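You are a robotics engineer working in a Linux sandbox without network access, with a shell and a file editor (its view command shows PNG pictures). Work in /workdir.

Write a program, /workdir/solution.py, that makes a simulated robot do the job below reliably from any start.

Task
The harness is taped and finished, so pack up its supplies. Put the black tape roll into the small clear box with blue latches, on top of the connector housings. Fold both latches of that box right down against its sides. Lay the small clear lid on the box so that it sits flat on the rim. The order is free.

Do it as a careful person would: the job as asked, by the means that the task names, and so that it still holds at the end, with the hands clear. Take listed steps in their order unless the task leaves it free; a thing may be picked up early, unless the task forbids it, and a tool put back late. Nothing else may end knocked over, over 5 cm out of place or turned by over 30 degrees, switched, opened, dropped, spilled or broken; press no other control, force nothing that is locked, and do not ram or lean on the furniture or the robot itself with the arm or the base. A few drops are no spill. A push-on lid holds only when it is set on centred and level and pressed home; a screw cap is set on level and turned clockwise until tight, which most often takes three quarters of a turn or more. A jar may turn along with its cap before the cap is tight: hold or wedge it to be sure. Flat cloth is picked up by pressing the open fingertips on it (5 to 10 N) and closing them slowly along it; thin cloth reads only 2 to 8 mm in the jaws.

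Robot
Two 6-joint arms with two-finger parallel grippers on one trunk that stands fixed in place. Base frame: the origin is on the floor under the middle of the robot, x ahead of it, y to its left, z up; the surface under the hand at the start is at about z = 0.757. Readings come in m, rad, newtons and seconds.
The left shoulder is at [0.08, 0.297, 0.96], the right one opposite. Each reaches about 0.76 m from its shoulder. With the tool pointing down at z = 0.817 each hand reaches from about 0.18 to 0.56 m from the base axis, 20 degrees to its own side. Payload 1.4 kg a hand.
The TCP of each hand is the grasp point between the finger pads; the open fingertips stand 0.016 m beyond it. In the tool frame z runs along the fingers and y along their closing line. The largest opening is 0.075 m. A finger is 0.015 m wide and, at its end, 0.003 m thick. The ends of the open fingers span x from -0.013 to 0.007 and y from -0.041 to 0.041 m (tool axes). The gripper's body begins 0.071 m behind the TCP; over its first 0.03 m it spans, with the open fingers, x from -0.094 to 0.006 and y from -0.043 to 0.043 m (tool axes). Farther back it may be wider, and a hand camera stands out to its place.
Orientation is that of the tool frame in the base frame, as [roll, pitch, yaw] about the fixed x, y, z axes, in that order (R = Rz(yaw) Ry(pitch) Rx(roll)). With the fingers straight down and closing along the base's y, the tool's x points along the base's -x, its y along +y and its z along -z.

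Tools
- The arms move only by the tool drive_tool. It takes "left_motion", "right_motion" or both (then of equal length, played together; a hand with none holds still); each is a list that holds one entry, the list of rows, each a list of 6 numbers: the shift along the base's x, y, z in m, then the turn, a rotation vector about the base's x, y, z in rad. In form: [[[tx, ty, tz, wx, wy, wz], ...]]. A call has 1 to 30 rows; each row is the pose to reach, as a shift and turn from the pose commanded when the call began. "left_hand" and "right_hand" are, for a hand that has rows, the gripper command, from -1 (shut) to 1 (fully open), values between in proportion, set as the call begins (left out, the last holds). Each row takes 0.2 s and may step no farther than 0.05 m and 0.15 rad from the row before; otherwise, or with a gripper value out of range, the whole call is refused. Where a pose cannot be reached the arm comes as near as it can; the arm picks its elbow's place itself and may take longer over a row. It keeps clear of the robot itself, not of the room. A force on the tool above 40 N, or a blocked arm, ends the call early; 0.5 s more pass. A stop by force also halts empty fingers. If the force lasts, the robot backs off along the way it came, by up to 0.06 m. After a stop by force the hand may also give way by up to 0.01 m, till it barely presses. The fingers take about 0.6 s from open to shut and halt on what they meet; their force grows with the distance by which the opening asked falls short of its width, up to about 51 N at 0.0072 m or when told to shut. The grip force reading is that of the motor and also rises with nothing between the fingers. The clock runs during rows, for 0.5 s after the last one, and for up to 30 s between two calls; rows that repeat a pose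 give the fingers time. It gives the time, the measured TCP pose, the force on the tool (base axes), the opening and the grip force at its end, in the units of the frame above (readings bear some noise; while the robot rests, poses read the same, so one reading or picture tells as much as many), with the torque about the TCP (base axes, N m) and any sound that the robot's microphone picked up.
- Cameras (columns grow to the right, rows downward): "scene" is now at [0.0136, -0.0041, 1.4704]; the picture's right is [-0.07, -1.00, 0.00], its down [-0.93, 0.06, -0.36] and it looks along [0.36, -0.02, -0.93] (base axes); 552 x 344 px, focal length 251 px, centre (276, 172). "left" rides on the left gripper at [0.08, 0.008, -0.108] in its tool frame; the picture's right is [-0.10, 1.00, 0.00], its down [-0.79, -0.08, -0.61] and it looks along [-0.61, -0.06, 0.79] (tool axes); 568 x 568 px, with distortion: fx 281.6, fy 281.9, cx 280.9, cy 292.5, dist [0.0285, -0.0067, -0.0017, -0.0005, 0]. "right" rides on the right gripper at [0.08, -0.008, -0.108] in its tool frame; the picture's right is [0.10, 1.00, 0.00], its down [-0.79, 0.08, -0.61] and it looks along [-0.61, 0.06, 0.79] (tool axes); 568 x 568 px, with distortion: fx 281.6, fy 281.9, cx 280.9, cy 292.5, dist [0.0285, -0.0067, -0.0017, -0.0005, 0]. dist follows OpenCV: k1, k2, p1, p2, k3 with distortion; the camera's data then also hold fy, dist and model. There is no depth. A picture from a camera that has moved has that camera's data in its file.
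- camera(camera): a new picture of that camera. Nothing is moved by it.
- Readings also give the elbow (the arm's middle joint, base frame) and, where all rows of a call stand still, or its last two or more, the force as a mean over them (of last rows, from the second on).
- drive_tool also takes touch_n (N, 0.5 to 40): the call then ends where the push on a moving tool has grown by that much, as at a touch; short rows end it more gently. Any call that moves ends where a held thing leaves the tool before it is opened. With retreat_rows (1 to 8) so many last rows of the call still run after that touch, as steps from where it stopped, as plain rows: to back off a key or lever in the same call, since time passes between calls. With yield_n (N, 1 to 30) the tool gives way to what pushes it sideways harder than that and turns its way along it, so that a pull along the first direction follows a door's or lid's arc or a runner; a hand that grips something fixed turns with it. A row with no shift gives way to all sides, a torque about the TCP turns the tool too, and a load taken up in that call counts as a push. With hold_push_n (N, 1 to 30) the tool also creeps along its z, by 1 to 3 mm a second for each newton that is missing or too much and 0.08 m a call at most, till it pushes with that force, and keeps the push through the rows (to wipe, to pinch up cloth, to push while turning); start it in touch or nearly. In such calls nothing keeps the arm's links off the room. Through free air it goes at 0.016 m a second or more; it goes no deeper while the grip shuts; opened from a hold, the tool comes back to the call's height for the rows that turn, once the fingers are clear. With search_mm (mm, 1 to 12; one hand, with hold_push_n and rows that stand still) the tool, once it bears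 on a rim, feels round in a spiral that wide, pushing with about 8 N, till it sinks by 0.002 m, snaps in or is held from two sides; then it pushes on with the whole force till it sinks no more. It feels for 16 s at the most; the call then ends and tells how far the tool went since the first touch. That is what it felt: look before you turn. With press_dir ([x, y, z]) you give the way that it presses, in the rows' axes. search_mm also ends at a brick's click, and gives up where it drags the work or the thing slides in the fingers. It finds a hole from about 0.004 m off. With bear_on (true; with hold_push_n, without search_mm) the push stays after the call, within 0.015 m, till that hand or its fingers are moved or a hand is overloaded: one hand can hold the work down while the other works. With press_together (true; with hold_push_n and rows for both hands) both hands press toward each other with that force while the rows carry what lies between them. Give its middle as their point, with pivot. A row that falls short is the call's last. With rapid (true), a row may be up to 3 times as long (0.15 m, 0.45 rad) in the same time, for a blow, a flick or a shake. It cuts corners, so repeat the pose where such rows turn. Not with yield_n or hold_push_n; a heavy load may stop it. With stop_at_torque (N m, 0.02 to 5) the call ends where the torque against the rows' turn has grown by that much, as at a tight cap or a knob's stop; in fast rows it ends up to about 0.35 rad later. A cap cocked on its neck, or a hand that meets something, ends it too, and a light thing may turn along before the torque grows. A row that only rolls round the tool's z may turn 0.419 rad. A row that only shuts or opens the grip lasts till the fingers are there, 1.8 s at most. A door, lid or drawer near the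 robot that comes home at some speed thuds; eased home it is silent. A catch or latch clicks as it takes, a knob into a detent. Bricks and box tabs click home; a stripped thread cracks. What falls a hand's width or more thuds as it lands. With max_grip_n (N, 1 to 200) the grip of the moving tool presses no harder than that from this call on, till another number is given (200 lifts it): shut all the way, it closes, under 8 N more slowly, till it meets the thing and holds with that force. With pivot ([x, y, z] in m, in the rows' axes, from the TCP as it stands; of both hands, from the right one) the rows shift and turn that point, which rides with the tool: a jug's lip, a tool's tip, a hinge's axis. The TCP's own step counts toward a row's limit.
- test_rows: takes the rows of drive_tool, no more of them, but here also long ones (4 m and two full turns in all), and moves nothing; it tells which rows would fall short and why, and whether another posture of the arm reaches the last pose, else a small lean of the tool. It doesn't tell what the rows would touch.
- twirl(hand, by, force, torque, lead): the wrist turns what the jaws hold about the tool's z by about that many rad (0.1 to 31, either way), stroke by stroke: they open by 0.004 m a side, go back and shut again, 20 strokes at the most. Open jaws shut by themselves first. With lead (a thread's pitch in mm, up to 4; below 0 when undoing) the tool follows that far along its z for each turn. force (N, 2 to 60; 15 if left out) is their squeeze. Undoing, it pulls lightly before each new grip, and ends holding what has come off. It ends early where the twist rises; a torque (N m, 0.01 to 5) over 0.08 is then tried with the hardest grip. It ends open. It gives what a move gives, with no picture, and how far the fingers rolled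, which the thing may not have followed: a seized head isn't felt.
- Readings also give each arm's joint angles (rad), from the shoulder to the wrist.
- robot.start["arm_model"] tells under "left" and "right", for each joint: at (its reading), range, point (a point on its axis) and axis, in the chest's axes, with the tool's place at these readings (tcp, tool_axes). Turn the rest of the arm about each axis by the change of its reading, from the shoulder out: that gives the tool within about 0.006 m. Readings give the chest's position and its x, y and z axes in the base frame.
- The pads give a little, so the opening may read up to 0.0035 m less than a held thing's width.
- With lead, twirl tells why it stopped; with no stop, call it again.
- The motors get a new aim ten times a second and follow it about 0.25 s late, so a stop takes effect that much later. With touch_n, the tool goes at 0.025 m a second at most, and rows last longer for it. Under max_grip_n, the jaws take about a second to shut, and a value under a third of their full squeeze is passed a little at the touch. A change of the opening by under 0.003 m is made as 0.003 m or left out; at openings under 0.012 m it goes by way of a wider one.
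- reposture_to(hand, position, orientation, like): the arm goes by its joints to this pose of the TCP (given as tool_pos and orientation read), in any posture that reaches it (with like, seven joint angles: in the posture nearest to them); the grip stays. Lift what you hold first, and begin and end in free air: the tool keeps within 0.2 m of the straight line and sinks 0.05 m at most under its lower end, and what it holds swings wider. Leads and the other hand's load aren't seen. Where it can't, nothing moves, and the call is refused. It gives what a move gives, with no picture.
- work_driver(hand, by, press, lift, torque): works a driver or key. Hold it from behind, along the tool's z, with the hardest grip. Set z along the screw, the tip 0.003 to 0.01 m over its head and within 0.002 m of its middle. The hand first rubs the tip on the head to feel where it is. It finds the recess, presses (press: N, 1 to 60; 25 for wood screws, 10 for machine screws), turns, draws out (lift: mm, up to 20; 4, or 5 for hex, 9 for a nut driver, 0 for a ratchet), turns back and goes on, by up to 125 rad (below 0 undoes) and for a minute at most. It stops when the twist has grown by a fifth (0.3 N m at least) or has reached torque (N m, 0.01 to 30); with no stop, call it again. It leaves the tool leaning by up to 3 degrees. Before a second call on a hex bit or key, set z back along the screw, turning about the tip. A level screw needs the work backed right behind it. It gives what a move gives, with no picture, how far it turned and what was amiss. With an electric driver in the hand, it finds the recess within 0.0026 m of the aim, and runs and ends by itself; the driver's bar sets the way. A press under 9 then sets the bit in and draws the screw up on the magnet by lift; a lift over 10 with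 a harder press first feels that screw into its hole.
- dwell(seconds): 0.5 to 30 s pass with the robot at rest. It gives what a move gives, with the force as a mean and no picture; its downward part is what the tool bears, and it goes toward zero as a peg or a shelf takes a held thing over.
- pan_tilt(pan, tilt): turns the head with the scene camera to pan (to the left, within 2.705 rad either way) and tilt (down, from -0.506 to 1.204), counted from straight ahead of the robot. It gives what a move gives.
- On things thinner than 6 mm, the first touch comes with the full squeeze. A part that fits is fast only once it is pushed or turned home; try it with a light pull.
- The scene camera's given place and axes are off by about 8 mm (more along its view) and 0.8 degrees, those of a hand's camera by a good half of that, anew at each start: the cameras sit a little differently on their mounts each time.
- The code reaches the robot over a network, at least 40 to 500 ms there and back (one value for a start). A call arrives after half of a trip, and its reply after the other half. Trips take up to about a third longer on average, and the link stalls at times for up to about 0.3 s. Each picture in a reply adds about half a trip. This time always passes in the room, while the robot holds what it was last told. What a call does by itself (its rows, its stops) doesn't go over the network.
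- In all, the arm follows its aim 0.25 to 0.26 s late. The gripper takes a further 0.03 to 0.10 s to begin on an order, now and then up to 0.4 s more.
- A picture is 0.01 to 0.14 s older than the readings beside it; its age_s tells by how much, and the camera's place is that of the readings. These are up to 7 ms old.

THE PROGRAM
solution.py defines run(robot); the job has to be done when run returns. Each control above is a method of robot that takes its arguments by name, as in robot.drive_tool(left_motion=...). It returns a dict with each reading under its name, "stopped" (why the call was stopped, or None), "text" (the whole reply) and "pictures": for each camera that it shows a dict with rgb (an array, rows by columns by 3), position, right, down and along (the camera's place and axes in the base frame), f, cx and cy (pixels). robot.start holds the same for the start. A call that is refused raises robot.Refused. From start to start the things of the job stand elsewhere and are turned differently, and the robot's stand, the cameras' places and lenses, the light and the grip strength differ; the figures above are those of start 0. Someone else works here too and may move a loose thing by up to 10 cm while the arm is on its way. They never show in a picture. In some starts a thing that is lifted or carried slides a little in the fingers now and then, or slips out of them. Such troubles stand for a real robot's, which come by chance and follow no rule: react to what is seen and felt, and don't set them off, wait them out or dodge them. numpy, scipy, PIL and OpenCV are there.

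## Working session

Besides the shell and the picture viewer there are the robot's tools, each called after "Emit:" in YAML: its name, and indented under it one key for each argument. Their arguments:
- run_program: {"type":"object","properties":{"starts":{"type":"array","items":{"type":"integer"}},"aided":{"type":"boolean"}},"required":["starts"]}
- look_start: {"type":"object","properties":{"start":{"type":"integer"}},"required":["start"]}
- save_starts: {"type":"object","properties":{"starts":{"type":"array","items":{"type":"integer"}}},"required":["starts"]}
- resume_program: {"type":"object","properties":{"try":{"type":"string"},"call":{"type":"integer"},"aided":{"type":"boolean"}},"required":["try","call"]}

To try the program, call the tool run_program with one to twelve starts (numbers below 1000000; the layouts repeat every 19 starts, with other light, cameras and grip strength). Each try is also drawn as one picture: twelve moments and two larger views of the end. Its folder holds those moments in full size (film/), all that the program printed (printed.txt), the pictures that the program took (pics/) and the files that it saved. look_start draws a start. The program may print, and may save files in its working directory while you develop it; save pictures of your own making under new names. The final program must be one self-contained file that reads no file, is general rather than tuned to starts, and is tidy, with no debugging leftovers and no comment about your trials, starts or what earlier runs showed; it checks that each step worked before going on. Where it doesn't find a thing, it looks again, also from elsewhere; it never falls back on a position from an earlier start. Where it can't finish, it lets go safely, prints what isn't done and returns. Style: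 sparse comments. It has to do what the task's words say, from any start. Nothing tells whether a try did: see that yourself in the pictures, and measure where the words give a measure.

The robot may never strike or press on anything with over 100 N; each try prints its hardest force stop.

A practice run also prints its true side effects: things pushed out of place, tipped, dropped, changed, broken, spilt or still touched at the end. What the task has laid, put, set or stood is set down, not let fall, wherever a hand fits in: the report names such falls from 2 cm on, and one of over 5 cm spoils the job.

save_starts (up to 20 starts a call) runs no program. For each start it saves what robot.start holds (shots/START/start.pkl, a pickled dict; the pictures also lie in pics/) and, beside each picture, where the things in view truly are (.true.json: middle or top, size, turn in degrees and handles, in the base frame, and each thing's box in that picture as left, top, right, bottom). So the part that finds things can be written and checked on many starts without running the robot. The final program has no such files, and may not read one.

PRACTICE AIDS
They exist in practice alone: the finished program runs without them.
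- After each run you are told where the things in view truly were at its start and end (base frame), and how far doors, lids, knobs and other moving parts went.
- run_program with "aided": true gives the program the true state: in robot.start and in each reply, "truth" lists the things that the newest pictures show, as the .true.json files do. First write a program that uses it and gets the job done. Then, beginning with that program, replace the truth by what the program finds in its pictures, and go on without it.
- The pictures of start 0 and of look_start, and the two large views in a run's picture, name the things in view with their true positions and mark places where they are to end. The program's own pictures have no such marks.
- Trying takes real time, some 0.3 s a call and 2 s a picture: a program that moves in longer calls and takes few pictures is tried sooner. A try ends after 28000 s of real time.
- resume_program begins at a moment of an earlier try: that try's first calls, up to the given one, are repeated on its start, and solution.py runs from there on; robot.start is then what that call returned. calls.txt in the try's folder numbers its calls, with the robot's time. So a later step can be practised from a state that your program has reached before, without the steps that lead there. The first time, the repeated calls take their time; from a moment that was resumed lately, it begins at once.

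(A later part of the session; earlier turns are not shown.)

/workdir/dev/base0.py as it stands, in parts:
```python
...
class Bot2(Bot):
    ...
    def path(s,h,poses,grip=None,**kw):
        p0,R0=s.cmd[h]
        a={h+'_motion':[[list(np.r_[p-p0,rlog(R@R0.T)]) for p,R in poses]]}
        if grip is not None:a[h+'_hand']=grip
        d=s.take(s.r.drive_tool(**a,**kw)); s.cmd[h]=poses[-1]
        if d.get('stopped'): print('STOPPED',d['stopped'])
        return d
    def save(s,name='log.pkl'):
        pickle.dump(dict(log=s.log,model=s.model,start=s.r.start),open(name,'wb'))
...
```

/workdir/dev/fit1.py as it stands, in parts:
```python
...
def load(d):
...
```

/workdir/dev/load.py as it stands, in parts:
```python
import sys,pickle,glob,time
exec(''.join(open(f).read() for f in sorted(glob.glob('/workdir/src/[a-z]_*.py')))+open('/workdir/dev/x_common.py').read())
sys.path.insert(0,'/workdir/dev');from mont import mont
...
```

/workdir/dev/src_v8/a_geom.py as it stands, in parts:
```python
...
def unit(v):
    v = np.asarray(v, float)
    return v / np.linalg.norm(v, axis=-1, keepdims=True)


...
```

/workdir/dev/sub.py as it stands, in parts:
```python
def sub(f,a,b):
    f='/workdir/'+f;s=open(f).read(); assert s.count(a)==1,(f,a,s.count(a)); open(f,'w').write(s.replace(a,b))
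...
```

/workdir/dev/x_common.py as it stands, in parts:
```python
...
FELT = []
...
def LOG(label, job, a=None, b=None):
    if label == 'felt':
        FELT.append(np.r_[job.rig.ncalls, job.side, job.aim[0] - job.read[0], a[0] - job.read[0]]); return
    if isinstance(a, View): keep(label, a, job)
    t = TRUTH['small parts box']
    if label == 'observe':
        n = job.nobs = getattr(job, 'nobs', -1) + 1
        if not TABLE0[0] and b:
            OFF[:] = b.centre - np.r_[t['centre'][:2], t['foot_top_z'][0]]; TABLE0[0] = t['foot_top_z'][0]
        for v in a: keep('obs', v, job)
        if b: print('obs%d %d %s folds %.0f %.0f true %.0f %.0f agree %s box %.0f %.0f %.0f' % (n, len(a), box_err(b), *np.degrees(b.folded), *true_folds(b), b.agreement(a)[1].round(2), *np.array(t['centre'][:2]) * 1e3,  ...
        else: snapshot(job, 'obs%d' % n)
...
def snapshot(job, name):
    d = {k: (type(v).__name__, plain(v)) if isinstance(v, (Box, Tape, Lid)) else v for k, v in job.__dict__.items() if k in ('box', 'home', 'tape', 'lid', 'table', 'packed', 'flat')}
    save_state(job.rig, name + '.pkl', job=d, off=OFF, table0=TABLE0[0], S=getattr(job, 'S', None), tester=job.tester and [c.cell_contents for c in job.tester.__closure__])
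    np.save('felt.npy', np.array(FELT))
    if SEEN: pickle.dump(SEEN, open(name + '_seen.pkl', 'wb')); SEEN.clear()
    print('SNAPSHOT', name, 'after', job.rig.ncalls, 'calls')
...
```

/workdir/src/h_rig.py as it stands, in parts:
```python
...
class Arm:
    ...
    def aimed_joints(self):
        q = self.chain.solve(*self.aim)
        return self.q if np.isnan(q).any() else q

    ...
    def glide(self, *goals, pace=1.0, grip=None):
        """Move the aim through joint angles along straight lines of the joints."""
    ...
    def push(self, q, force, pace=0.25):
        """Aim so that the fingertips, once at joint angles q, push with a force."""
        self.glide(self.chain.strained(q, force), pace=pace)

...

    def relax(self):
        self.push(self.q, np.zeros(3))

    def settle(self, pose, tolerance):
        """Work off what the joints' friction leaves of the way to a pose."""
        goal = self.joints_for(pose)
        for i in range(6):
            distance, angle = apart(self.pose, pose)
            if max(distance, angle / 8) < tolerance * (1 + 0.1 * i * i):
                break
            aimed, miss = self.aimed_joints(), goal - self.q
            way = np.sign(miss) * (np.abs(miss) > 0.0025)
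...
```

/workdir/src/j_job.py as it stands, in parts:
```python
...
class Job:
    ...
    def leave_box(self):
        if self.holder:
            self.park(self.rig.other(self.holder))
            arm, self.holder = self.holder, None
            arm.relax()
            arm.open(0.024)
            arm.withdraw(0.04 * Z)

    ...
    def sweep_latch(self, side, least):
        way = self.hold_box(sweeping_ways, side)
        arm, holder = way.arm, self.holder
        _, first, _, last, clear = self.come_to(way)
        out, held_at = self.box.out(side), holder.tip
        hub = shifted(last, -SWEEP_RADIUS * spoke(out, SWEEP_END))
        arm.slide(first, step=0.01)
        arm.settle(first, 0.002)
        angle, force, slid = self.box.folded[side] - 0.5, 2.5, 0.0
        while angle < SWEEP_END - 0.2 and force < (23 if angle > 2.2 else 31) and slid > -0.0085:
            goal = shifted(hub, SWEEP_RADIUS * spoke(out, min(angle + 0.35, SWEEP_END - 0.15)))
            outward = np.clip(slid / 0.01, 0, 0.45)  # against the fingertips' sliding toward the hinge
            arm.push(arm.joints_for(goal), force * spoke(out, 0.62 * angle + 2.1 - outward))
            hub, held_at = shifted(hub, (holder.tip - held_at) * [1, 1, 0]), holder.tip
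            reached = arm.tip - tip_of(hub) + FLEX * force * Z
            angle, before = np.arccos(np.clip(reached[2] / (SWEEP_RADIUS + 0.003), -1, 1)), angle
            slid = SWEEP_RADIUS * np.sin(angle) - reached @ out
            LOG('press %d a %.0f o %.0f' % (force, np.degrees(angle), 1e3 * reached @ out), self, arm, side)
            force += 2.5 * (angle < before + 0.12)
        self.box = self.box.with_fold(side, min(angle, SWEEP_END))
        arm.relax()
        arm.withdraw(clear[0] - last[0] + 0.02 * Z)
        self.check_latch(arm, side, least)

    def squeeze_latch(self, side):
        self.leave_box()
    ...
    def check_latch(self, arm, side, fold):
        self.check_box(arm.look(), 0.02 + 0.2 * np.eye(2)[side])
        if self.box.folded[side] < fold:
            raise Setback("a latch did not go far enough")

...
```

```bash
cd /workdir && python3 - <<'EOF'
import glob,numpy as np
np.set_printoptions(suppress=True,linewidth=160)
A=[]
for f in sorted(glob.glob('runs/061*/felt.npy')):
    F=np.load(f); b,m=F[:,2:5]*1e3,F[:,5:8]*1e3
    A.append(F)
    d=np.linalg.norm(b-m,axis=1)-np.linalg.norm(m,axis=1)
    for i in np.flatnonzero(d>10):
        print(f[5:17],F[i,:2],'believed',b[i].round(),'felt',m[i].round(),'| next',b[i+2].round(),m[i+2].round(),b[i+4].round(),m[i+4].round())
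F=np.concatenate(A); b,m=F[:,2:5]*1e3,F[:,5:8]*1e3
e=np.linalg.norm(b-m,axis=1); nb=np.linalg.norm(b,axis=1)
for lo,hi in (0,10),(10,20),(20,40),(40,80),(80,300):
    k=(nb>=lo)&(nb<hi); print(lo,hi,k.sum(),np.percentile(e[k],[50,90,99,100]).round(), np.percentile(((b*m).sum(1)/nb**2)[k],[0,1,10,50,90]).round(2))
EOF
grep -H -B3 "gave way" runs/061*/log.txt | grep -v SNAP | cut -c9-230
```

```text
061_start204 [298.  -1.] believed [-111.  109.  -75.] felt [5. 1. 9.] | next [-3.  5.  8.] [-13.  13.   1.] [-3.  5.  8.] [-17.  15.   2.]
061_start204 [328.  -1.] believed [-1.  6. 16.] felt [-37.   1. -28.] | next [ 1.  7. 19.] [-18.   3. -12.] [-0. -0. -1.] [13.  7. 24.]
061_start204 [329.  -1.] believed [ 1.  7. 19.] felt [-18.   3. -12.] | next [-0. -0. -1.] [13.  7. 24.] [-0. -0. -1.] [14.  8. 27.]
061_start204 [347.  -1.] believed [ -0.  -5. -15.] felt [59.  1. 53.] | next [ -0.  -3. -16.] [35. 19. 44.] [ -1.  -4. -16.] [22. 31. 27.]
061_start204 [348.  -1.] believed [ -0.  -3. -16.] felt [35. 19. 44.] | next [ -1.  -4. -16.] [22. 31. 27.] [ -2.  -4. -10.] [5. 5. 0.]
061_start204 [350.  -1.] believed [ -1.  -4. -16.] felt [22. 31. 27.] | next [ -2.  -4. -10.] [5. 5. 0.] [  0.  -4. -15.] [-18. -16.  -7.]
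061_start204 [355.  -1.] believed [  0.  -3. -17.] felt [29. 28. 44.] | next [ -4.  -2. -12.] [-14.  14.   1.] [ -0.  -1. -17.] [ -8.  -9. -21.]
061_start204 [359.  -1.] believed [ -4.  -3. -21.] felt [ 3.  7. -0.] | next [-0. -0. -1.] [ 1.  2. -5.] [-0. -0. -1.] [7. 3. 3.]
061_start204 [362.  -1.] believed [ 3.  0. 16.] felt [-34. -18. -33.] | next [ 4. -0. 22.] [27. 10. 49.] [ -4.   1. -11.] [-15.  19.   1.]
061_start204 [378.  -1.] believed [ -2.  -0. -18.] felt [ 9. 18. 10.] | next [-3. -3. -8.] [-33. -32. -36.] [ -4.  -2. -13.] [-22. -15. -12.]
061_start204 [385.  -1.] believed [ -1.  -2. -17.] felt [66. 33. 79.] | next [ -2.  -2. -18.] [46. 17. 50.] [-2.  3.  6.] [-13.  12.   1.]
061_start204 [386.  -1.] believed [ -2.  -2. -18.] felt [46. 17. 50.] | next [-2.  3.  6.] [-13.  12.   1.] [-2.  3.  6.] [-14.  13.   1.]
061_start204 [414.  -1.] believed [-0.  4. 16.] felt [-13.  -5.  -9.] | next [-0.  4. 17.] [-28. -12. -21.] [-1.  1. -2.] [24. 16. 35.]
061_start204 [415.  -1.] believed [-0.  4. 17.] felt [-28. -12. -21.] | next [-1.  1. -2.] [24. 16. 35.] [ 1.  3. 10.] [0. 5. 6.]
061_start204 [421.  -1.] believed [ 1.  4. 16.] felt [-26. -22. -25.] | next [ 3.  4. 21.] [17.  1. 33.] [ 2.  4. 18.] [-13. -16. -11.]
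061_start204 [423.  -1.] believed [ 2.  4. 18.] felt [-13. -16. -11.] | next [ 2.  4. 18.] [4. 9. 8.] [ 4.  4. 25.] [18.  1. 32.]
061_start204 [429.  -1.] believed [ -4.   0. -21.] felt [11.  2. 10.] | next [ 0.  0. -0.] [ 9.  9. 16.] [ 0.  0. -0.] [ 0. 13.  9.]
061_start210 [71.  1.] believed [-28.   4. -34.] felt [  9.   5. -21.] | next [ 0. -0. -0.] [-15.   4. -27.] [22. -3. 25.] [14. -2. -1.]
061_start210 [73.  1.] believed [22. -3. 25.] felt [14. -2. -1.] | next [27. -3. 33.] [-26.  -6.  -1.] [0. 1. 0.] [-0.  2. -2.]
061_start210 [74.  1.] believed [27. -3. 33.] felt [-26.  -6.  -1.] | next [0. 1. 0.] [-0.  2. -2.] [-0. -0.  0.] [-16.   2.  -2.]
061_start210 [94. -1.] believed [ 0.  3. 12.] felt [ -4. -11.  -8.] | next [-2. -0. -3.] [-5. -5. -2.] [ 2. -3. -4.] [-39. -54. -21.]
061_start210 [145.  -1.] believed [ 3.  2. 15.] felt [-12. -13.  -6.] | next [ 1. -2. -9.] [ 4. -5. -5.] [-2. -2. -8.] [19. 18. 22.]
061_start210 [253.  -1.] believed [ -7.  -2. -32.] felt [-18.  11.  -1.] | next [ -8.  -1. -33.] [-14.  11.   1.] [0. 0. 0.] [-12.  10.   1.]
061_start210 [254.  -1.] believed [ -8.  -1. -33.] felt [-14.  11.   1.] | next [0. 0. 0.] [-12.  10.   1.] [0. 0. 0.] [-14.  11.   1.]
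061_start210 [304.   1.] believed [16. -3.  6.] felt [-14. -12.   1.] | next [ 4. -0. -2.] [40.  2. 21.] [ 4. -3. -3.] [ 26. -19.  34.]
061_start210 [373.  -1.] believed [ 7. -0. 12.] felt [-48. -29. -37.] | next [ 5. -0.  8.] [-69. -40. -55.] [6. 0. 4.] [47. 26. 71.]
061_start210 [391.  -1.] believed [ 8.  1. 16.] felt [-6. -3.  4.] | next [  2.  -1. -10.] [ -1.  -4. -10.] [ 7. -2.  5.] [-59. -53. -45.]
061_start210 [395.  -1.] believed [ 8.  0. 14.] felt [-45. -34. -26.] | next [ 2. -1. -9.] [-27. -22. -28.] [  2.  -3. -12.] [25. 14. 16.]
061_start211 [494.   1.] believed [ 31. 175. -37.] felt [  9. -10.   3.] | next [-4. -1.  2.] [-16. -14.  -0.] [ 2. -0. -5.] [-31.   0.  -7.]
061_start212 [77.  1.] believed [-36.  12. -51.] felt [  5.  11. -33.] | next [-36.  12. -51.] [  8.   2. -29.] [0. 0. 0.] [  8.   3. -36.]
061_start212 [78.  1.] believed [-36.  12. -51.] felt [  8.   2. -29.] | next [0. 0. 0.] [  8.   3. -36.] [0. 0. 0.] [ -2.   3. -37.]
061_start212 [82.  1.] believed [18. -7. 32.] felt [-59.  17. -29.] | next [ 0. -0. -0.] [-67.  18. -30.] [ 1.  0. -0.] [-62.  11. -30.]
061_start212 [85.  1.] believed [18. -2. 27.] felt [-52.  15.  -3.] | next [-3. -0. -5.] [-38.   6. -13.] [  0.  -2. -13.] [ 7. -2.  0.]
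061_start212 [185.   1.] believed [  3.  -4. -13.] felt [ 2. -4.  3.] | next [  2.  -3. -12.] [ 5. -6.  2.] [  1.  -4. -13.] [ 23. -27.  14.]
061_start212 [197.   1.] believed [  1.  -4. -11.] felt [-0. -1.  1.] | next [  0.  -3. -12.] [ 81. -12.  46.] [  1.  -2. -13.] [-12.   2. -10.]
061_start212 [243.  -1.] believed [ 1.  3. 14.] felt [-35. -32. -34.] | next [ 0.  3. 12.] [-23. -34. -26.] [ 2. -2. -6.] [-1.  5. -2.]
061_start212 [304.   1.] believed [  0.  -1. -14.] felt [11. -1.  7.] | next [  1.  -2. -15.] [-32.   9. -16.] [-0. -3. -7.] [-19.  17. -16.]
061_start213 [226.   1.] believed [ 3. -3. 16.] felt [-19.  30. -13.] | next [-1.  0. -3.] [18. -5. 11.] [2. 1. 6.] [-39.  10. -23.]
061_start216 [160.  -1.] believed [-25. -10. -45.] felt [ 41. -25.  -8.] | next [1. 0. 1.] [  1. -17. -30.] [ 8. -5.  2.] [-17. -19. -42.]
061_start216 [163.  -1.] believed [23.  5. 44.] felt [-40.   4. -15.] | next [2. 1. 1.] [-13.   3.  -1.] [2. 1. 1.] [-17.   2.  -5.]
061_start216 [200.  -1.] believed [ 2.  8. 11.] felt [-16.  -4. -11.] | next [ 2.  5. -4.] [18.  4. 11.] [ 2.  8. -3.] [-4.  3. -3.]
061_start216 [252.  -1.] believed [6. 6. 8.] felt [-28.  -7. -16.] | next [ 7.  6. 12.] [-61. -27. -16.] [ 1.  3. -4.] [ 8. 11.  6.]
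061_start216 [254.  -1.] believed [ 7.  6. 12.] felt [-61. -27. -16.] | next [ 1.  3. -4.] [ 8. 11.  6.] [3. 6. 6.] [24. 11. 19.]
061_start216 [266.  -1.] believed [ 5.  6. 11.] felt [-32. -24. -12.] | next [ 5.  7. 14.] [-6. -8.  7.] [ 3.  3. -1.] [-6. -5. -2.]
0 10 4152 [ 18.  51.  95. 119.] [nan nan nan nan nan]
10 20 319 [ 25.  69. 102. 122.] [-8.1  -4.77 -2.6   0.14  2.07]
20 40 95 [ 13.  43.  79. 102.] [-1.51 -1.01  0.32  1.01  1.43]
40 80 321 [12. 33. 50. 86.] [-0.63  0.26  0.62  0.94  1.17]
80 300 269 [ 15.  33.  44. 191.] [-0.05  0.57  0.71  1.01  1.24]
_start204/log.txt-  tape [0. 2. 6.] 0.18 lid [-0.  1. -9.] -0.1 0.63 0.92 | true tape -15 162 z 11 yaw -3 tilt 2  lid 286 3 z 10 yaw -55 tilt 0
_start204/log.txt-tape (array([0., 2., 6.]), 0.105) (array([2., 4., 5.]), 0.118) tape -15 162 z 11 yaw -3 tilt 2
_start204/log.txt:Setback: the right arm gave way.
_start204/log.txt-obs4 8 err -1 1 -0.2 folds 178 179 true 180 180 agree [0.95 0.93] box 576 58 -137
_start204/log.txt-  tape [-1.  2.  6.] 0.19 lid [-0. -0. -9.] -0.7 0.58 0.92 | true tape -15 162 z 11 yaw -3 tilt 2  lid 286 3 z 10 yaw -55 tilt 0
_start204/log.txt:Setback: the right arm gave way.
_start204/log.txt:Setback: the right arm gave way.

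_start204/log.txt-tape (array([0., 2., 6.]), 0.13) (array([1., 2., 6.]), 0.132) tape -15 162 z 11 yaw -3 tilt 2
_start204/log.txt-grasped  r tipz 10.0 tape -15 162 z 11 yaw -3 tilt 2 w 63.0 F [-2. -1.  0.] | box [0.576, 0.058] -137.0 tilt 0
_start204/log.txt-chk err 1 1 -0.9 folds 176 179 true 180 180 agree [0.91 0.95] box 576 58 -137
_start204/log.txt:Setback: the right arm gave way.

_start210/log.txt-  tape [-4. -0.  7.] 0.14 lid [-0.  0. -9.] -1.4 0.38 0.84 | true tape -235 160 z 9 yaw 30 tilt 0  lid 99 193 z 10 yaw 76 tilt 0
_start210/log.txt-chk err 0 0 0.4 folds -1 -5 true 0 0 agree [0.96 0.94] box 495 202 161
_start210/log.txt:took l w 2.7; Setback: the left arm gave way.

_start212/log.txt-  tape [-2.  0.  8.] 0.18 lid [ 1.  1. -9.] -0.3 0.42 0.78 | true tape -169 234 z 9 yaw 71 tilt 0  lid 137 194 z 10 yaw -79 tilt 0
_start212/log.txt-chk err 1 -1 0.6 folds 1 -7 true 0 0 agree [0.89 0.88] box 545 105 163
_start212/log.txt:took l w 2.6; held l w 2.4; Setback: the left arm gave way.

_start216/log.txt-took l w 2.5; held l w 2.5; chk err 3 5 0.8 folds 179 1 true 180 0 agree [0.65 0.53] box 576 -29 144
_start216/log.txt-pinched r w 8.3; tilted r w 8.6; chk err 2 -0 2.5 folds 178 51 true 180 51 agree [0.76 0.51] box 576 -30 144
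_start216/log.txt-chk err 1 0 -0.9 folds 178 52 true 180 51 agree [0.79 0.83] box 576 -30 144
_start216/log.txt:2 a 52 o 13; 2 a 55 o 14; 5 a 60 o 17; 7 a 90 o 21; Setback: the right arm gave way.<stdin>:13: RuntimeWarning: invalid value encountered in divide
```

```bash
cd /workdir && cp dev/src_v8/h_rig.py src/h_rig.py && python3 - <<'EOF'
import sys; sys.path.insert(0,'dev')
from sub import sub
sub('src/h_rig.py','''    def relax(self):
        self.push(self.q, np.zeros(3))
''','''    def relax(self):
        """Take back a push. The robot may have dropped it already, which shows in the hand's following its aim."""
        q, aimed, place = self.q, self.aimed_joints(), self.read[0]
        strain = place - self.aim[0]
        if np.linalg.norm(strain) > 0.035:
            self.glide(aimed + (q - aimed) * 0.028 / np.linalg.norm(strain), pace=0.25)
            LOG('eased', self, (np.linalg.norm(strain), (self.read[0] - place) @ unit(strain)))
            if (self.read[0] - place) @ unit(strain) > 0.013:
                self.aim = self.read
        self.glide(q, pace=0.25)
''')
sub('dev/x_common.py','''    if label == 'felt':
        FELT.append(np.r_[job.rig.ncalls, job.side, job.aim[0] - job.read[0], a[0] - job.read[0]]); return
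''','''    if label == 'eased':
        print('eased %.0f %.1f;' % (a[0] * 1e3, a[1] * 1e3), end=' '); return
''')
sub('dev/x_common.py','''    np.save('felt.npy', np.array(FELT))
''','')
sub('src/j_job.py','''        self.check_latch(arm, side, least)
''','''        self.check_latch(arm, side, least)
        self.leave_box()
''')
EOF
grep -H "^lid " runs/061*/log.txt | cut -c9-150; grep -v SNAP runs/061_start211/log.txt | cut -c1-200; tail -12 runs/061_start212/log.txt | cut -c1-200
```

```text
_start204/log.txt:lid 1.0 (array([-0., -4., -9.]), 0.4) (array([-0.,  2., -9.]), 0.4)
_start209/log.txt:lid 0.77 (array([ -1.,   0., -10.]), -0.1) (array([  0.,  -0., -10.]), -0.1)
_start210/log.txt:lid 0.42 (array([-0., -2., -9.]), -1.1) (array([-2.,  0., -9.]), -0.3)
_start211/log.txt:lid 0.1 (array([ -2.,   0., -11.]), 1.5) (array([ -1.,   1., -11.]), 0.7)
_start211/log.txt:lid -0.08 (array([ -6., -10., -11.]), 1.8) (array([ -1.,  -1., -11.]), 0.1)
_start211/log.txt:lid 0.06 (array([ -4.,   0., -11.]), 1.5) (array([ -1.,  -1., -11.]), 0.7)
_start211/log.txt:lid -0.11 (array([ -3.,  -2., -11.]), 0.1) (array([ -2.,  -2., -11.]), 1.8)
_start211/log.txt:lid 0.13 (array([  2.,  -2., -11.]), 0.5) (array([ -2.,  -1., -11.]), 0.1)
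_start211/log.txt:lid 0.28 (array([  1.,  -1., -11.]), 0.2) (array([  1.,  -1., -11.]), 0.7)
_start211/log.txt:lid 1.0 (array([ -1.,  -1., -11.]), -0.6) (array([ -1.,  -0., -11.]), -0.1)
_start212/log.txt:lid 0.33 (array([ 1.,  3., -9.]), -0.2) (array([-0., -0., -9.]), 0.2)
_start213/log.txt:lid 0.29 (array([  4.,   1., -10.]), 0.0) (array([  2.,  -1., -10.]), 0.4)
_start214/log.txt:lid -0.09 (array([ 51.,  11., -10.]), -3.5) (array([ 53.,  22., -10.]), -0.1)
_start214/log.txt:lid 0.46 (array([  9.,   5., -10.]), 0.1) (array([  1.,  -2., -10.]), 0.5)
_start216/log.txt:lid 0.04 (array([ 6., -3., -8.]), -0.7) (array([ 1., -4., -8.]), 1.0)
_start216/log.txt:lid 0.14 (array([-2., -2., -8.]), 1.7) (array([ 2., -3., -8.]), 0.4)
_start216/log.txt:lid 0.28 (array([ 0., -5., -8.]), -0.4) (array([ 1., -2., -8.]), 0.4)
obs0 27 err 0 0 -0.5 folds -2 -1 true 0 0 agree [0.88 0.92] box 495 106 -129
  tape [-2.  1.  9.] 0.26 lid [ -0.   1. -11.] -0.5 0.41 0.83 | true tape 229 159 z 8 yaw 65 tilt 0  lid 278 8 z 10 yaw -89 tilt 0
chk err 1 -0 -1.8 folds -2 -0 true 0 0 agree [0.92 0.97] box 495 106 -129
took r w 2.5; held r w 2.5; chk err -2 1 -0.1 folds -1 0 true 0 0 agree [0.78 0.75] box 495 106 -131
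pinched l w 8.3; tilted l w 8.5; chk err 0 3 -0.1 folds 66 -0 true 66 0 agree [0.78 0.95] box 494 106 -132
chk err 3 -2 0.4 folds 67 1 true 66 0 agree [0.93 0.96] box 494 106 -132
2 a 56 o 18; 2 a 58 o 19; 5 a 61 o 20; 7 a 62 o 21; 10 a 60 o 21; 12 a 74 o 25; 12 a 80 o 25; 15 a 111 o 28; chk err 12 -5 -1.2 folds 125 2 true 117 0 agree [0.96 0.96] box 494 106 -132
chk err 3 -3 0.8 folds 125 1 true 117 0 agree [0.95 0.89] box 494 106 -132
2 a 116 o 20; 2 a 121 o 19; 5 a 121 o 16; 7 a 121 o 15; 10 a 124 o 18; 12 a 125 o 16; 15 a 128 o 15; 17 a 137 o 12; 17 a 138 o 11; chk err 2 -2 -0.3 folds 138 2 true 134 0 agree [0.95 0.92] box 492 10
chk err -0 1 -0.8 folds 137 2 true 134 0 agree [0.94 0.78] box 492 105 -131
bite     l tip 3 -17 folds [162.   0.] w 17.5 F [-4.  2.  2.] | box [0.496, 0.111] -133.0 tilt 0
flat     l tip -3 -14 folds [180.   0.] w 11.7 F [-2.  0.  2.] | box [0.493, 0.107] -132.0 tilt 0
chk err 0 -0 -0.8 folds 180 -0 true 180 0 agree [0.89 0.86] box 493 107 -132
chk err -1 0 -0.6 folds 180 -0 true 180 0 agree [0.72 0.87] box 493 107 -132
took r w 2.5; held r w 2.5; chk err 0 -1 -0.2 folds 177 -0 true 180 0 agree [0.93 0.87] box 493 108 -133
pinched l w 8.5; tilted l w 8.5; chk err 2 -1 -0.4 folds 178 41 true 180 60 agree [0.95 0.63] box 491 108 -132
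Setback: a latch did not go far enough.
obs1 8 err -1 0 0.2 folds 179 57 true 180 60 agree [1.   0.97] box 492 108 -133
  tape [-1.  0. 10.] 0.29 lid [  0.   1. -11.] 0.1 0.57 0.90 | true tape 217 178 z 8 yaw 69 tilt 0  lid 276 31 z 10 yaw -85 tilt 0
chk err -1 -0 0.1 folds 180 57 true 180 60 agree [0.93 0.91] box 492 108 -133
took l w 2.5; held l w 2.5; chk err 2 -0 -0.3 folds 180 59 true 180 60 agree [0.9  0.98] box 491 109 -133
2 a 61 o 10; 2 a 62 o 10; 5 a 65 o 12; 7 a 67 o 13; 10 a 84 o 19; 10 a 98 o 22; 10 a 100 o 21; 12 a 106 o 22; 15 a 118 o 22; 15 a 125 o 19; 17 a 127 o 19; 20 a 130 o 19; 22 a 167 o 20; chk err 1 -0 0.
chk err -1 -0 0.6 folds 178 152 true 180 152 agree [0.76 0.87] box 490 107 -133
bite     l tip 3 -17 folds [180. 169.] w 17.9 F [ 3. -2.  4.] | box [0.486, 0.102] -132.0 tilt 3
flat     l tip -2 -17 folds [180. 180.] w 12.4 F [ 3. -2.  1.] | box [0.488, 0.105] -132.0 tilt 0
chk err -0 -1 -0.1 folds 178 179 true 180 180 agree [0.93 0.93] box 488 105 -132
obs2 8 err -1 -1 -0.1 folds 177 179 true 180 180 agree [1.   0.92] box 488 105 -132
  tape [-2.  0.  9.] 0.24 lid [ -0.   0. -11.] 0.1 0.51 0.87 | true tape 215 175 z 8 yaw 68 tilt 0  lid 272 27 z 10 yaw -86 tilt 0
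tape (array([-2.,  0.,  9.]), 0.224) (array([0., 2., 8.]), 0.245) tape 215 175 z 8 yaw 68 tilt 0
grasped  r tipz 7.4 tape 215 175 z 9 yaw 68 tilt 0 w 56.4 F [ 2.  0. -0.] | box [0.488, 0.105] -132.0 tilt 0
chk err 1 -3 -0.9 folds 177 180 true 180 180 agree [1.   0.96] box 488 105 -132
lowered  r tipz 20.6 tape 5 0 z 23 yaw 67 tilt 1 w 56.4 F [-2. -2.  1.] | box [0.488, 0.105] -132.0 tilt 0
obs3 8 err -1 -1 -0.3 folds 177 177 true 180 180 agree [0.98 0.91] box 488 105 -132
  tape [-1. -1.  8.] 0.25 lid [ -1.   1. -11.] 0.7 0.51 0.94 | true tape 5 0 z 22 yaw 67 tilt 0  lid 272 27 z 10 yaw -86 tilt 0
lid 0.1 (array([ -2.,   0., -11.]), 1.5) (array([ -1.,   1., -11.]), 0.7)
Setback: the lid is not where it was seen.
obs4 8 err -2 -1 -0.3 folds 175 182 true 180 180 agree [0.94 0.94] box 488 105 -132
  tape [-2. -1.  8.] 0.19 lid [ -1.  -1. -11.] 0.1 0.45 0.89 | true tape 5 0 z 22 yaw 67 tilt 0  lid 272 27 z 10 yaw -86 tilt 0
lid -0.08 (array([ -6., -10., -11.]), 1.8) (array([ -1.,  -1., -11.]), 0.1)
Setback: the lid is not where it was seen.
obs5 8 err -1 -0 -0.2 folds 176 180 true 180 180 agree [1.   0.96] box 488 105 -132
  tape [-1.  0.  8.] 0.25 lid [ -1.  -1. -11.] 0.7 0.46 0.85 | true tape 5 0 z 22 yaw 67 tilt 0  lid 272 27 z 10 yaw -86 tilt 0
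lid 0.06 (array([ -4.,   0., -11.]), 1.5) (array([ -1.,  -1., -11.]), 0.7)
Setback: the lid is not where it was seen.
obs6 8 err -1 -1 -0.5 folds 177 181 true 180 180 agree [1.   0.95] box 488 105 -132
  tape [-1. -1.  8.] 0.24 lid [ -2.  -2. -11.] 1.8 0.44 0.71 | true tape 5 0 z 22 yaw 67 tilt 0  lid 272 27 z 10 yaw -86 tilt 0
lid -0.11 (array([ -3.,  -2., -11.]), 0.1) (array([ -2.,  -2., -11.]), 1.8)
Setback: the lid is not where it was seen.
obs7 8 err -1 -1 -0.2 folds 176 176 true 180 180 agree [1.   0.88] box 488 105 -132
  tape [-1. -0.  8.] 0.27 lid [ -2.  -1. -11.] 0.1 0.49 0.85 | true tape 5 0 z 22 yaw 67 tilt 0  lid 272 27 z 10 yaw -86 tilt 0
lid 0.13 (array([  2.,  -2., -11.]), 0.5) (array([ -2.,  -1., -11.]), 0.1)
Setback: the lid is not where it was seen.
obs8 8 err -1 -0 -0.4 folds 176 180 true 180 180 agree [1.   0.95] box 488 105 -132
  tape [-1.  0.  7.] 0.26 lid [  1.  -1. -11.] 0.7 0.49 0.60 | true tape 5 0 z 22 yaw 67 tilt 0  lid 272 27 z 10 yaw -86 tilt 0
lid 0.28 (array([  1.,  -1., -11.]), 0.2) (array([  1.,  -1., -11.]), 0.7)
grasped  l tipz 18.2  lid 271 28 z 11 yaw -85 tilt 1 w 5.3 F [ 0. -1.  1.] | box [0.488, 0.105] -132.0 tilt 0
   STOPPED drive_tool stopped in row 8 (left hand): the held thing left the tool; the commanded pose is now the measured one
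   TEXT 494 stopped in row 8 (left hand): the held thing left the tool; the commanded pose is now the measured one
Setback: a thing slipped from the left hand.
obs9 8 err -1 -1 -0.4 folds 180 179 true 180 180 agree [1.   0.96] box 488 105 -132
  tape [-1.  0.  9.] 0.28 lid [ -1.  -0. -11.] -0.1 0.54 0.97 | true tape 5 0 z 22 yaw 67 tilt 0  lid 171 70 z 10 yaw -68 tilt 0
lid 1.0 (array([ -1.,  -1., -11.]), -0.6) (array([ -1.,  -0., -11.]), -0.1)
grasped  l tipz 7.6  lid 172 67 z 10 yaw -68 tilt 0 w 5.3 F [ 2. -3. -0.] | box [0.488, 0.105] -132.0 tilt 0
tape (array([ 0., -1.,  7.]), 0.09) (array([-1.,  0.,  9.]), 0.078) tape 5 0 z 22 yaw 67 tilt 0
over     l tipz 69.6  lid 2 -1 z 70 yaw -1 tilt 2 w 5.3 F [-1.  1. -2.] | box [0.488, 0.105] -132.0 tilt 0
home     l tipz 64.9  lid 2 -1 z 65 yaw -1 tilt 1 w 5.3 F [ 5. -3.  0.] | box [0.488, 0.105] -132.0 tilt 0
obs10 8 err -1 -0 -0.4 folds 174 180 true 180 180 agree [1.   0.95] box 488 105 -132
  tape [-1.  0.  7.] 0.06 lid [  1.  -2. -11.] 1.8 0.54 0.99 | true tape 5 0 z 22 yaw 67 tilt 0  lid 3 -2 z 65 yaw -1 tilt 0
lowered  r tipz 19.8 tape -5 2 z 23 yaw -64 tilt 1 w 61.0 F [-3. -3. -0.] | box [0.537, 0.11] 163.0 tilt 0
obs4 8 err -1 -1 -0.5 folds 178 180 true 180 180 agree [0.94 0.98] box 537 110 163
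  tape [-1.  0.  9.] 0.30 lid [-0. -0. -9.] 0.2 0.46 0.70 | true tape -5 0 z 23 yaw -63 tilt 0  lid 128 196 z 10 yaw -79 tilt 0
SNAPSHOT obs4 after 374 calls
lid 0.33 (array([ 1.,  3., -9.]), -0.2) (array([-0., -0., -9.]), 0.2)
grasped  l tipz 8.9  lid 128 196 z 10 yaw -79 tilt 0 w 5.4 F [-1.  2.  0.] | box [0.537, 0.11] 163.0 tilt 0
tape (array([-1.,  1.,  9.]), 0.102) (array([-1.,  0.,  9.]), 0.097) tape -5 0 z 23 yaw -63 tilt 0
over     l tipz 70.8  lid 1 2 z 74 yaw -1 tilt 1 w 5.2 F [ 6. -2. -1.] | box [0.537, 0.11] 163.0 tilt 0
home     l tipz 67.2  lid 2 3 z 70 yaw -1 tilt 1 w 5.2 F [ 3. -2. -1.] | box [0.537, 0.11] 163.0 tilt 0
obs5 8 err -3 -1 -0.7 folds 184 172 true 180 180 agree [0.79 1.  ] box 537 110 163
  tape [-3.  0.  8.] 0.04 lid [ 0. -2. -9.] -0.8 0.42 0.58 | true tape -5 0 z 23 yaw -63 tilt 0  lid 7 2 z 65 yaw -1 tilt 0
SNAPSHOT obs5 after 424 calls
```

```bash
cd /workdir && sed -n '/^class Lid/,$p' src/g_things.py; grep -n "^LID" src/g_things.py; cat dev/load.py
```

```text
class Lid:
    """The lid, lying level: the middle of its underside, its turn, and the box that it lies on, if any."""

    def __init__(self, centre, yaw, box=None):
        self.centre, self.yaw, self.axes, self.box = centre, yaw, rot(yaw * Z), box

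    def obstacle(self):
        whole = block(self.centre + LID_HEIGHT / 2 * Z, self.axes, np.r_[LID_HALF, LID_HEIGHT / 2])
        hollow = block(self.centre, self.axes, np.r_[LID_HALF - LID_RIB, np.inf])
        return lambda points: np.maximum(whole(points), -hollow(points))

    def balls(self):
        places = np.array(list(itertools.product(np.linspace(-1, 1, 5), np.linspace(-1, 1, 6), [1])))
        middles = self.centre + places * np.r_[LID_HALF - 0.008, LID_HEIGHT / 2] @ self.axes.T
        return np.c_[middles, np.full(len(places), 0.014)]

    def steps(self, views, shifts, gap, width):
        """Sums and weights of the fall in tint across the outline, by shift, side and piece of the side.

        Shifts are a millimetre apart. On the box, only the sides that are turned away from a camera stand out.
        """
        outs = np.array([level(self.yaw + k * np.pi / 2) for k in range(4)])
        sides = np.tile(LID_HALF, 2)[:, None] * outs
        across = shifts[0] + (np.arange(len(shifts) + 2 * width + gap - 1) - width - (gap + 1) / 2) / 1000
        along = np.linspace(-0.8, 0.8, 64)[:, None] * np.roll(sides, 1, 0)[:, None]
        total, weight = np.zeros((2, len(shifts), 4, 8))
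        for view in views:
            far = ((view.t - self.centre - sides) * outs).sum(1) < 0.01
            edges = self.centre + sides + np.where(far, 0.9 * LID_HEIGHT, np.nan if self.box else 0)[:, None] * Z
            points = ((edges + across[:, None, None] * outs)[:, :, None] + along).reshape(-1, 64, 3)
            values = view.sample(tint, points) + (view.sample(self.box.blind_spots, points) if self.box else 0)
            patches = np.lib.stride_tricks.sliding_window_view(values.reshape(-1, 4, 8, 8), width, axis=0)
            count = np.isfinite(patches).sum((3, 4))
            means = np.nansum(patches, (3, 4)) / np.where(count > 4 * width, count, np.nan)
            falls = np.clip(means[:len(shifts)] - means[-len(shifts):], -1, 1)
            near = np.linalg.norm(self.centre - view.t) ** -2
            total += near * np.nan_to_num(falls)
            weight += near * np.isfinite(falls)
        return total, weight

    def agreement(self, views, shifts):
        """How sharply the tint ends at the outline, for shifts along each of the two axes."""
        total, weight = ((sums[:, :2] + sums[::-1, 2:]).sum(2) for sums in self.steps(views, shifts, 1, 4))
        return total / (weight + 0.3 * weight.max() + 1e-9)

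    def contrast(self, views):
        """How clearly the lid stands out at the faintest of the sides that are seen."""
        (total,), (weight,) = self.steps(views, [0], 5, 8)
        sides = [np.median(t[w > 0] / w[w > 0]) for t, w in zip(total, weight) if np.count_nonzero(w) > 1]
        return min(sides) if len(sides) > 1 else 0.0

    def matches(self, other):
        return np.linalg.norm(self.centre - other.centre) < 0.006 and abs(np.sin(self.yaw - other.yaw)) < 0.07

    def nearby(self, views, reach, turn):
        """The score and the place of the lid within a reach and a turn of where it is expected."""
        shifts, found = np.arange(-reach, reach + 0.0005, 0.001), []
        for angle in np.linspace(-turn, turn, 17):
            lid = Lid(self.centre, self.yaw + angle, self.box)
            scores = lid.agreement(views, shifts) - 2 * np.abs(shifts)[:, None] - 0.1 * abs(angle)
            centre = lid.centre + lid.axes[:, :2] @ shifts[scores.argmax(0)]
            found.append((scores.max(0), Lid(centre, lid.yaw, self.box)))
        scores, lid = max(found, key=lambda option: option[0].sum())
        return scores.min(), lid


def spot_lid(views, middle, reach, others):
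    """Rough place of the lid with its underside at the height of middle."""
    points = grid(middle + 0.01 * Z, reach, 0.003)
    tinted, count = blend(views, tint, points)
    seen = (count > 0) & (np.min([distance(points) for distance in others], axis=0) > 0.003)
    around = [cv2.GaussianBlur(image.astype(float), (0, 0), 3) for image in (tinted * seen, seen)]
    detail = np.clip(tinted - around[0] / np.maximum(around[1], 1e-3), -0.6, 0.6) * seen

    def corners(x, y):
        def side(across, along, half):
            beyond, beside = across - half[0], np.abs(along) < 0.8 * half[1]
            return versus(beside & (np.abs(beyond + 0.004) < 0.004), beside & (np.abs(beyond - 0.009) < 0.005))

        for a, b in itertools.product((1, -1), repeat=2):
            yield detail, side(a * x, y, LID_HALF) + side(b * y, x, LID_HALF[::-1])

    _, offset, yaw = best_match(corners, 0.003, np.arange(0, np.pi, 0.05))
    return Lid(middle + offset, yaw)


def seated(box):
    return Lid(box.rim(), box.yaw, box)


def find_lid(views, table, box, others, on_box):
    """The lid, on the box or else on the table; or None."""
    if on_box:
        lid = seated(box).nearby(views, 0.045, 0.48)[1]
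    else:
        lid = spot_lid(views, np.r_[0.45, -0.05, table], 0.4, others + [box.obstacle()])
    score, lid = lid.nearby(views, 0.008, 0.08)
    return lid if score > 0.14 and (on_box or score + lid.contrast(views) > 0.42) else None


def slate(view):
    """Pixels of the dark blue-grey of the tester's case."""
    red, green, blue = np.moveaxis(cv2.GaussianBlur(relative(view), (0, 0), 1.5), 2, 0)
    return (blue < 0.6) & (blue > 1.14 * red) & (green < 1.08 * blue) & (green > 0.75 * blue)


def find_tester(views, table, known):
    """The tester as an obstacle: the hull of the sides that face the robot, where nothing known stands."""
    step, reach, middle = 0.004, 0.44, np.r_[WORK_AREA[:2] + [0.25, -0.1], table]
    points = grid(middle + 0.005 * Z, reach, step)
    free = np.min([distance(points) for distance in known], axis=0) > 0.003
    sides = ndimage.binary_opening((blend(views, slate, points)[0] > 0.55) & free, np.ones((4, 4)))
    labels = ndimage.label(ndimage.binary_dilation(sides, iterations=6))[0] * sides
    taken = np.zeros(sides.shape, np.uint8)
    if sides.any():
        fill_hull(taken, np.argwhere(labels == np.bincount(labels[sides]).argmax())[:, ::-1])
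    field = ndimage.distance_transform_edt((taken == 0) | ~free) * step if sides.any() else np.ones(sides.shape)

    def distance(points):
        cells = np.nan_to_num((points[..., :2] - middle[:2] + reach) / step)
        beside = ndimage.map_coordinates(field, np.moveaxis(cells, -1, 0), order=1, cval=1.0)
        above = points[..., 2] - table - TESTER_HEIGHT
        return np.where(above > 0, np.hypot(beside, above), np.where(beside > 0, beside, above))

    return distance
6:LID_HALF, LID_HEIGHT, LID_RIB = np.array([0.0605, 0.078]), 0.02, 0.005
import sys,pickle,glob,time
exec(''.join(open(f).read() for f in sorted(glob.glob('/workdir/src/[a-z]_*.py')))+open('/workdir/dev/x_common.py').read())
sys.path.insert(0,'/workdir/dev');from mont import mont
np.set_printoptions(precision=1,suppress=True,linewidth=190)
def load_run(f):
    D=pickle.load(open(f,'rb'));ch={h:Chain(D['model']['arm_model'][h],np.array(D['model']['chest position'])) for h in HANDS}
    for h,a in zip(HANDS,D['arms']):ch[h].error=np.r_[a[0],np.zeros(len(ERROR_MEAN)-len(a[0]))]
    return D,ch,undump_views(D['views'],ch)
def bgr(v): return cv2.cvtColor(v.rgb if hasattr(v,'rgb') else v,cv2.COLOR_RGB2BGR)
def load_cal(s):
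    D,ch,V=load_run(f'/workdir/cal/{s}.pkl');b=Box(None,0);b.__dict__.update(D['box']);return D,ch,V[:-1],V[-1],b
def topview(views,centre,reach,step,gain=170):
    im,cnt=blend(views,relative,grid(centre,reach,step));return np.ascontiguousarray(np.clip(im*gain,0,255).astype(np.uint8)[::-1,::-1,::-1])
def toppx(p,centre,reach,step):
    n=round(reach/step);return (int(round(n-(p[1]-centre[1])/step)),int(round(n-(p[0]-centre[0])/step)))
def true_place(D,box,name):
    T=D['truth'];b=T['small parts box'];off=box.centre-np.r_[b['centre'][:2],b['foot_top_z'][0]]
    t=T[name];return np.r_[t['centre'][:2]+off[:2],D['table']],t
def crop(v,p,r=60,k=2.5):
    u,w=v.project(p);
    if not(0<u<v.rgb.shape[1] and 0<w<v.rgb.shape[0]):return None
    M=np.array([[k,0,k*(r-u)],[0,k,k*(r-w)]]);return cv2.warpAffine(bgr(v),M,(int(2*r*k),)*2,flags=cv2.INTER_CUBIC)
def load_seen(run,*names):
    out=[]
    for n in names:
        if not os.path.exists(f'/workdir/runs/{run}/{n}_seen.pkl'): continue
        D=pickle.load(open(f'/workdir/runs/{run}/{n}.pkl','rb'));ch={h:Chain(D['model']['arm_model'][h],np.array(D['model']['chest position'])) for h in HANDS}
        for h,a in zip(HANDS,D['arms']):ch[h].error=a[0]
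        for label,v,T,S in pickle.load(open(f'/workdir/runs/{run}/{n}_seen.pkl','rb')):
            O={}
            for k,c in (('box',Box),('tape',Tape),('lid',Lid)):
                if k in S: O[k]=c.__new__(c);O[k].__dict__.update(S[k]);O[k].on_box=S[k].get('on_box',S[k].get('box'))
            out.append((label,undump_views([v],ch)[0],T,O,D))
    return out
def true_lid(T,box):
    b,t=T['small parts box'],T['small box lid'];c=np.array(t['centre'])-[0,0,0.01]-np.r_[b['centre'][:2],b['foot_top_z'][0]]+box.centre
    return Lid(c,np.radians(t['yaw']))
def draw_lid(im,v,l,col):
    for h in (0,LID_HEIGHT):
        P=l.centre+np.array([[1,1,1],[-1,1,1],[-1,-1,1],[1,-1,1]])*np.r_[LID_HALF,h]@l.axes.T
        cv2.polylines(im,[np.round(v.project(P)*8).astype(np.int32)],True,col,1,cv2.LINE_AA,3)
def draw_box(im,v,b,col):
    for s in (0,1):
        uv=v.project(b.latch(s));uv=uv[uv[:,0]>-5000]
        if len(uv)>2: cv2.polylines(im,[cv2.convexHull(np.round(uv*8).astype(np.int32))],True,col,1,cv2.LINE_AA,3)
def true_box(T,D,like):
    b=T['small parts box'];TRUTH.update(T)
    return Box(np.r_[b['centre'][:2],D['table0']]+D['off'],like.yaw+wrap(np.radians(b['yaw'])-like.yaw,np.pi),like.scale,np.radians(true_folds(like)))
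def onbox(sel=slice(None)):
    L=pickle.load(open('/workdir/dev/onbox.pkl','rb'))
    for i in (range(len(L))[sel] if isinstance(sel,slice) else sel):
        run,n=L[i]
        S=[s for s in load_seen(run,'obs%d'%n) if s[0]=='obs']
        V=[s[1] for s in S];T=S[-1][2];D=S[0][4]
        box=Box(None,0);box.__dict__.update(D['job']['box'][1])
        tl=true_lid(T,box);tl.on_box=True;tl.centre[2]=box.rim()[2]
        tl.axes=rot((box.yaw+wrap(np.radians(T['small box lid']['yaw']-T['small parts box']['yaw']),np.pi))*Z)
        yield '%d %s/%d'%(i,run[1:3]+'_'+run[9:],n),V,box,tl,D
def lid_err(l,tl): return np.r_[((l.centre-tl.centre)@tl.axes)[:2]*1e3,np.degrees(wrap(heading(l.axes[:,0])-heading(tl.axes[:,0]),np.pi))]
```

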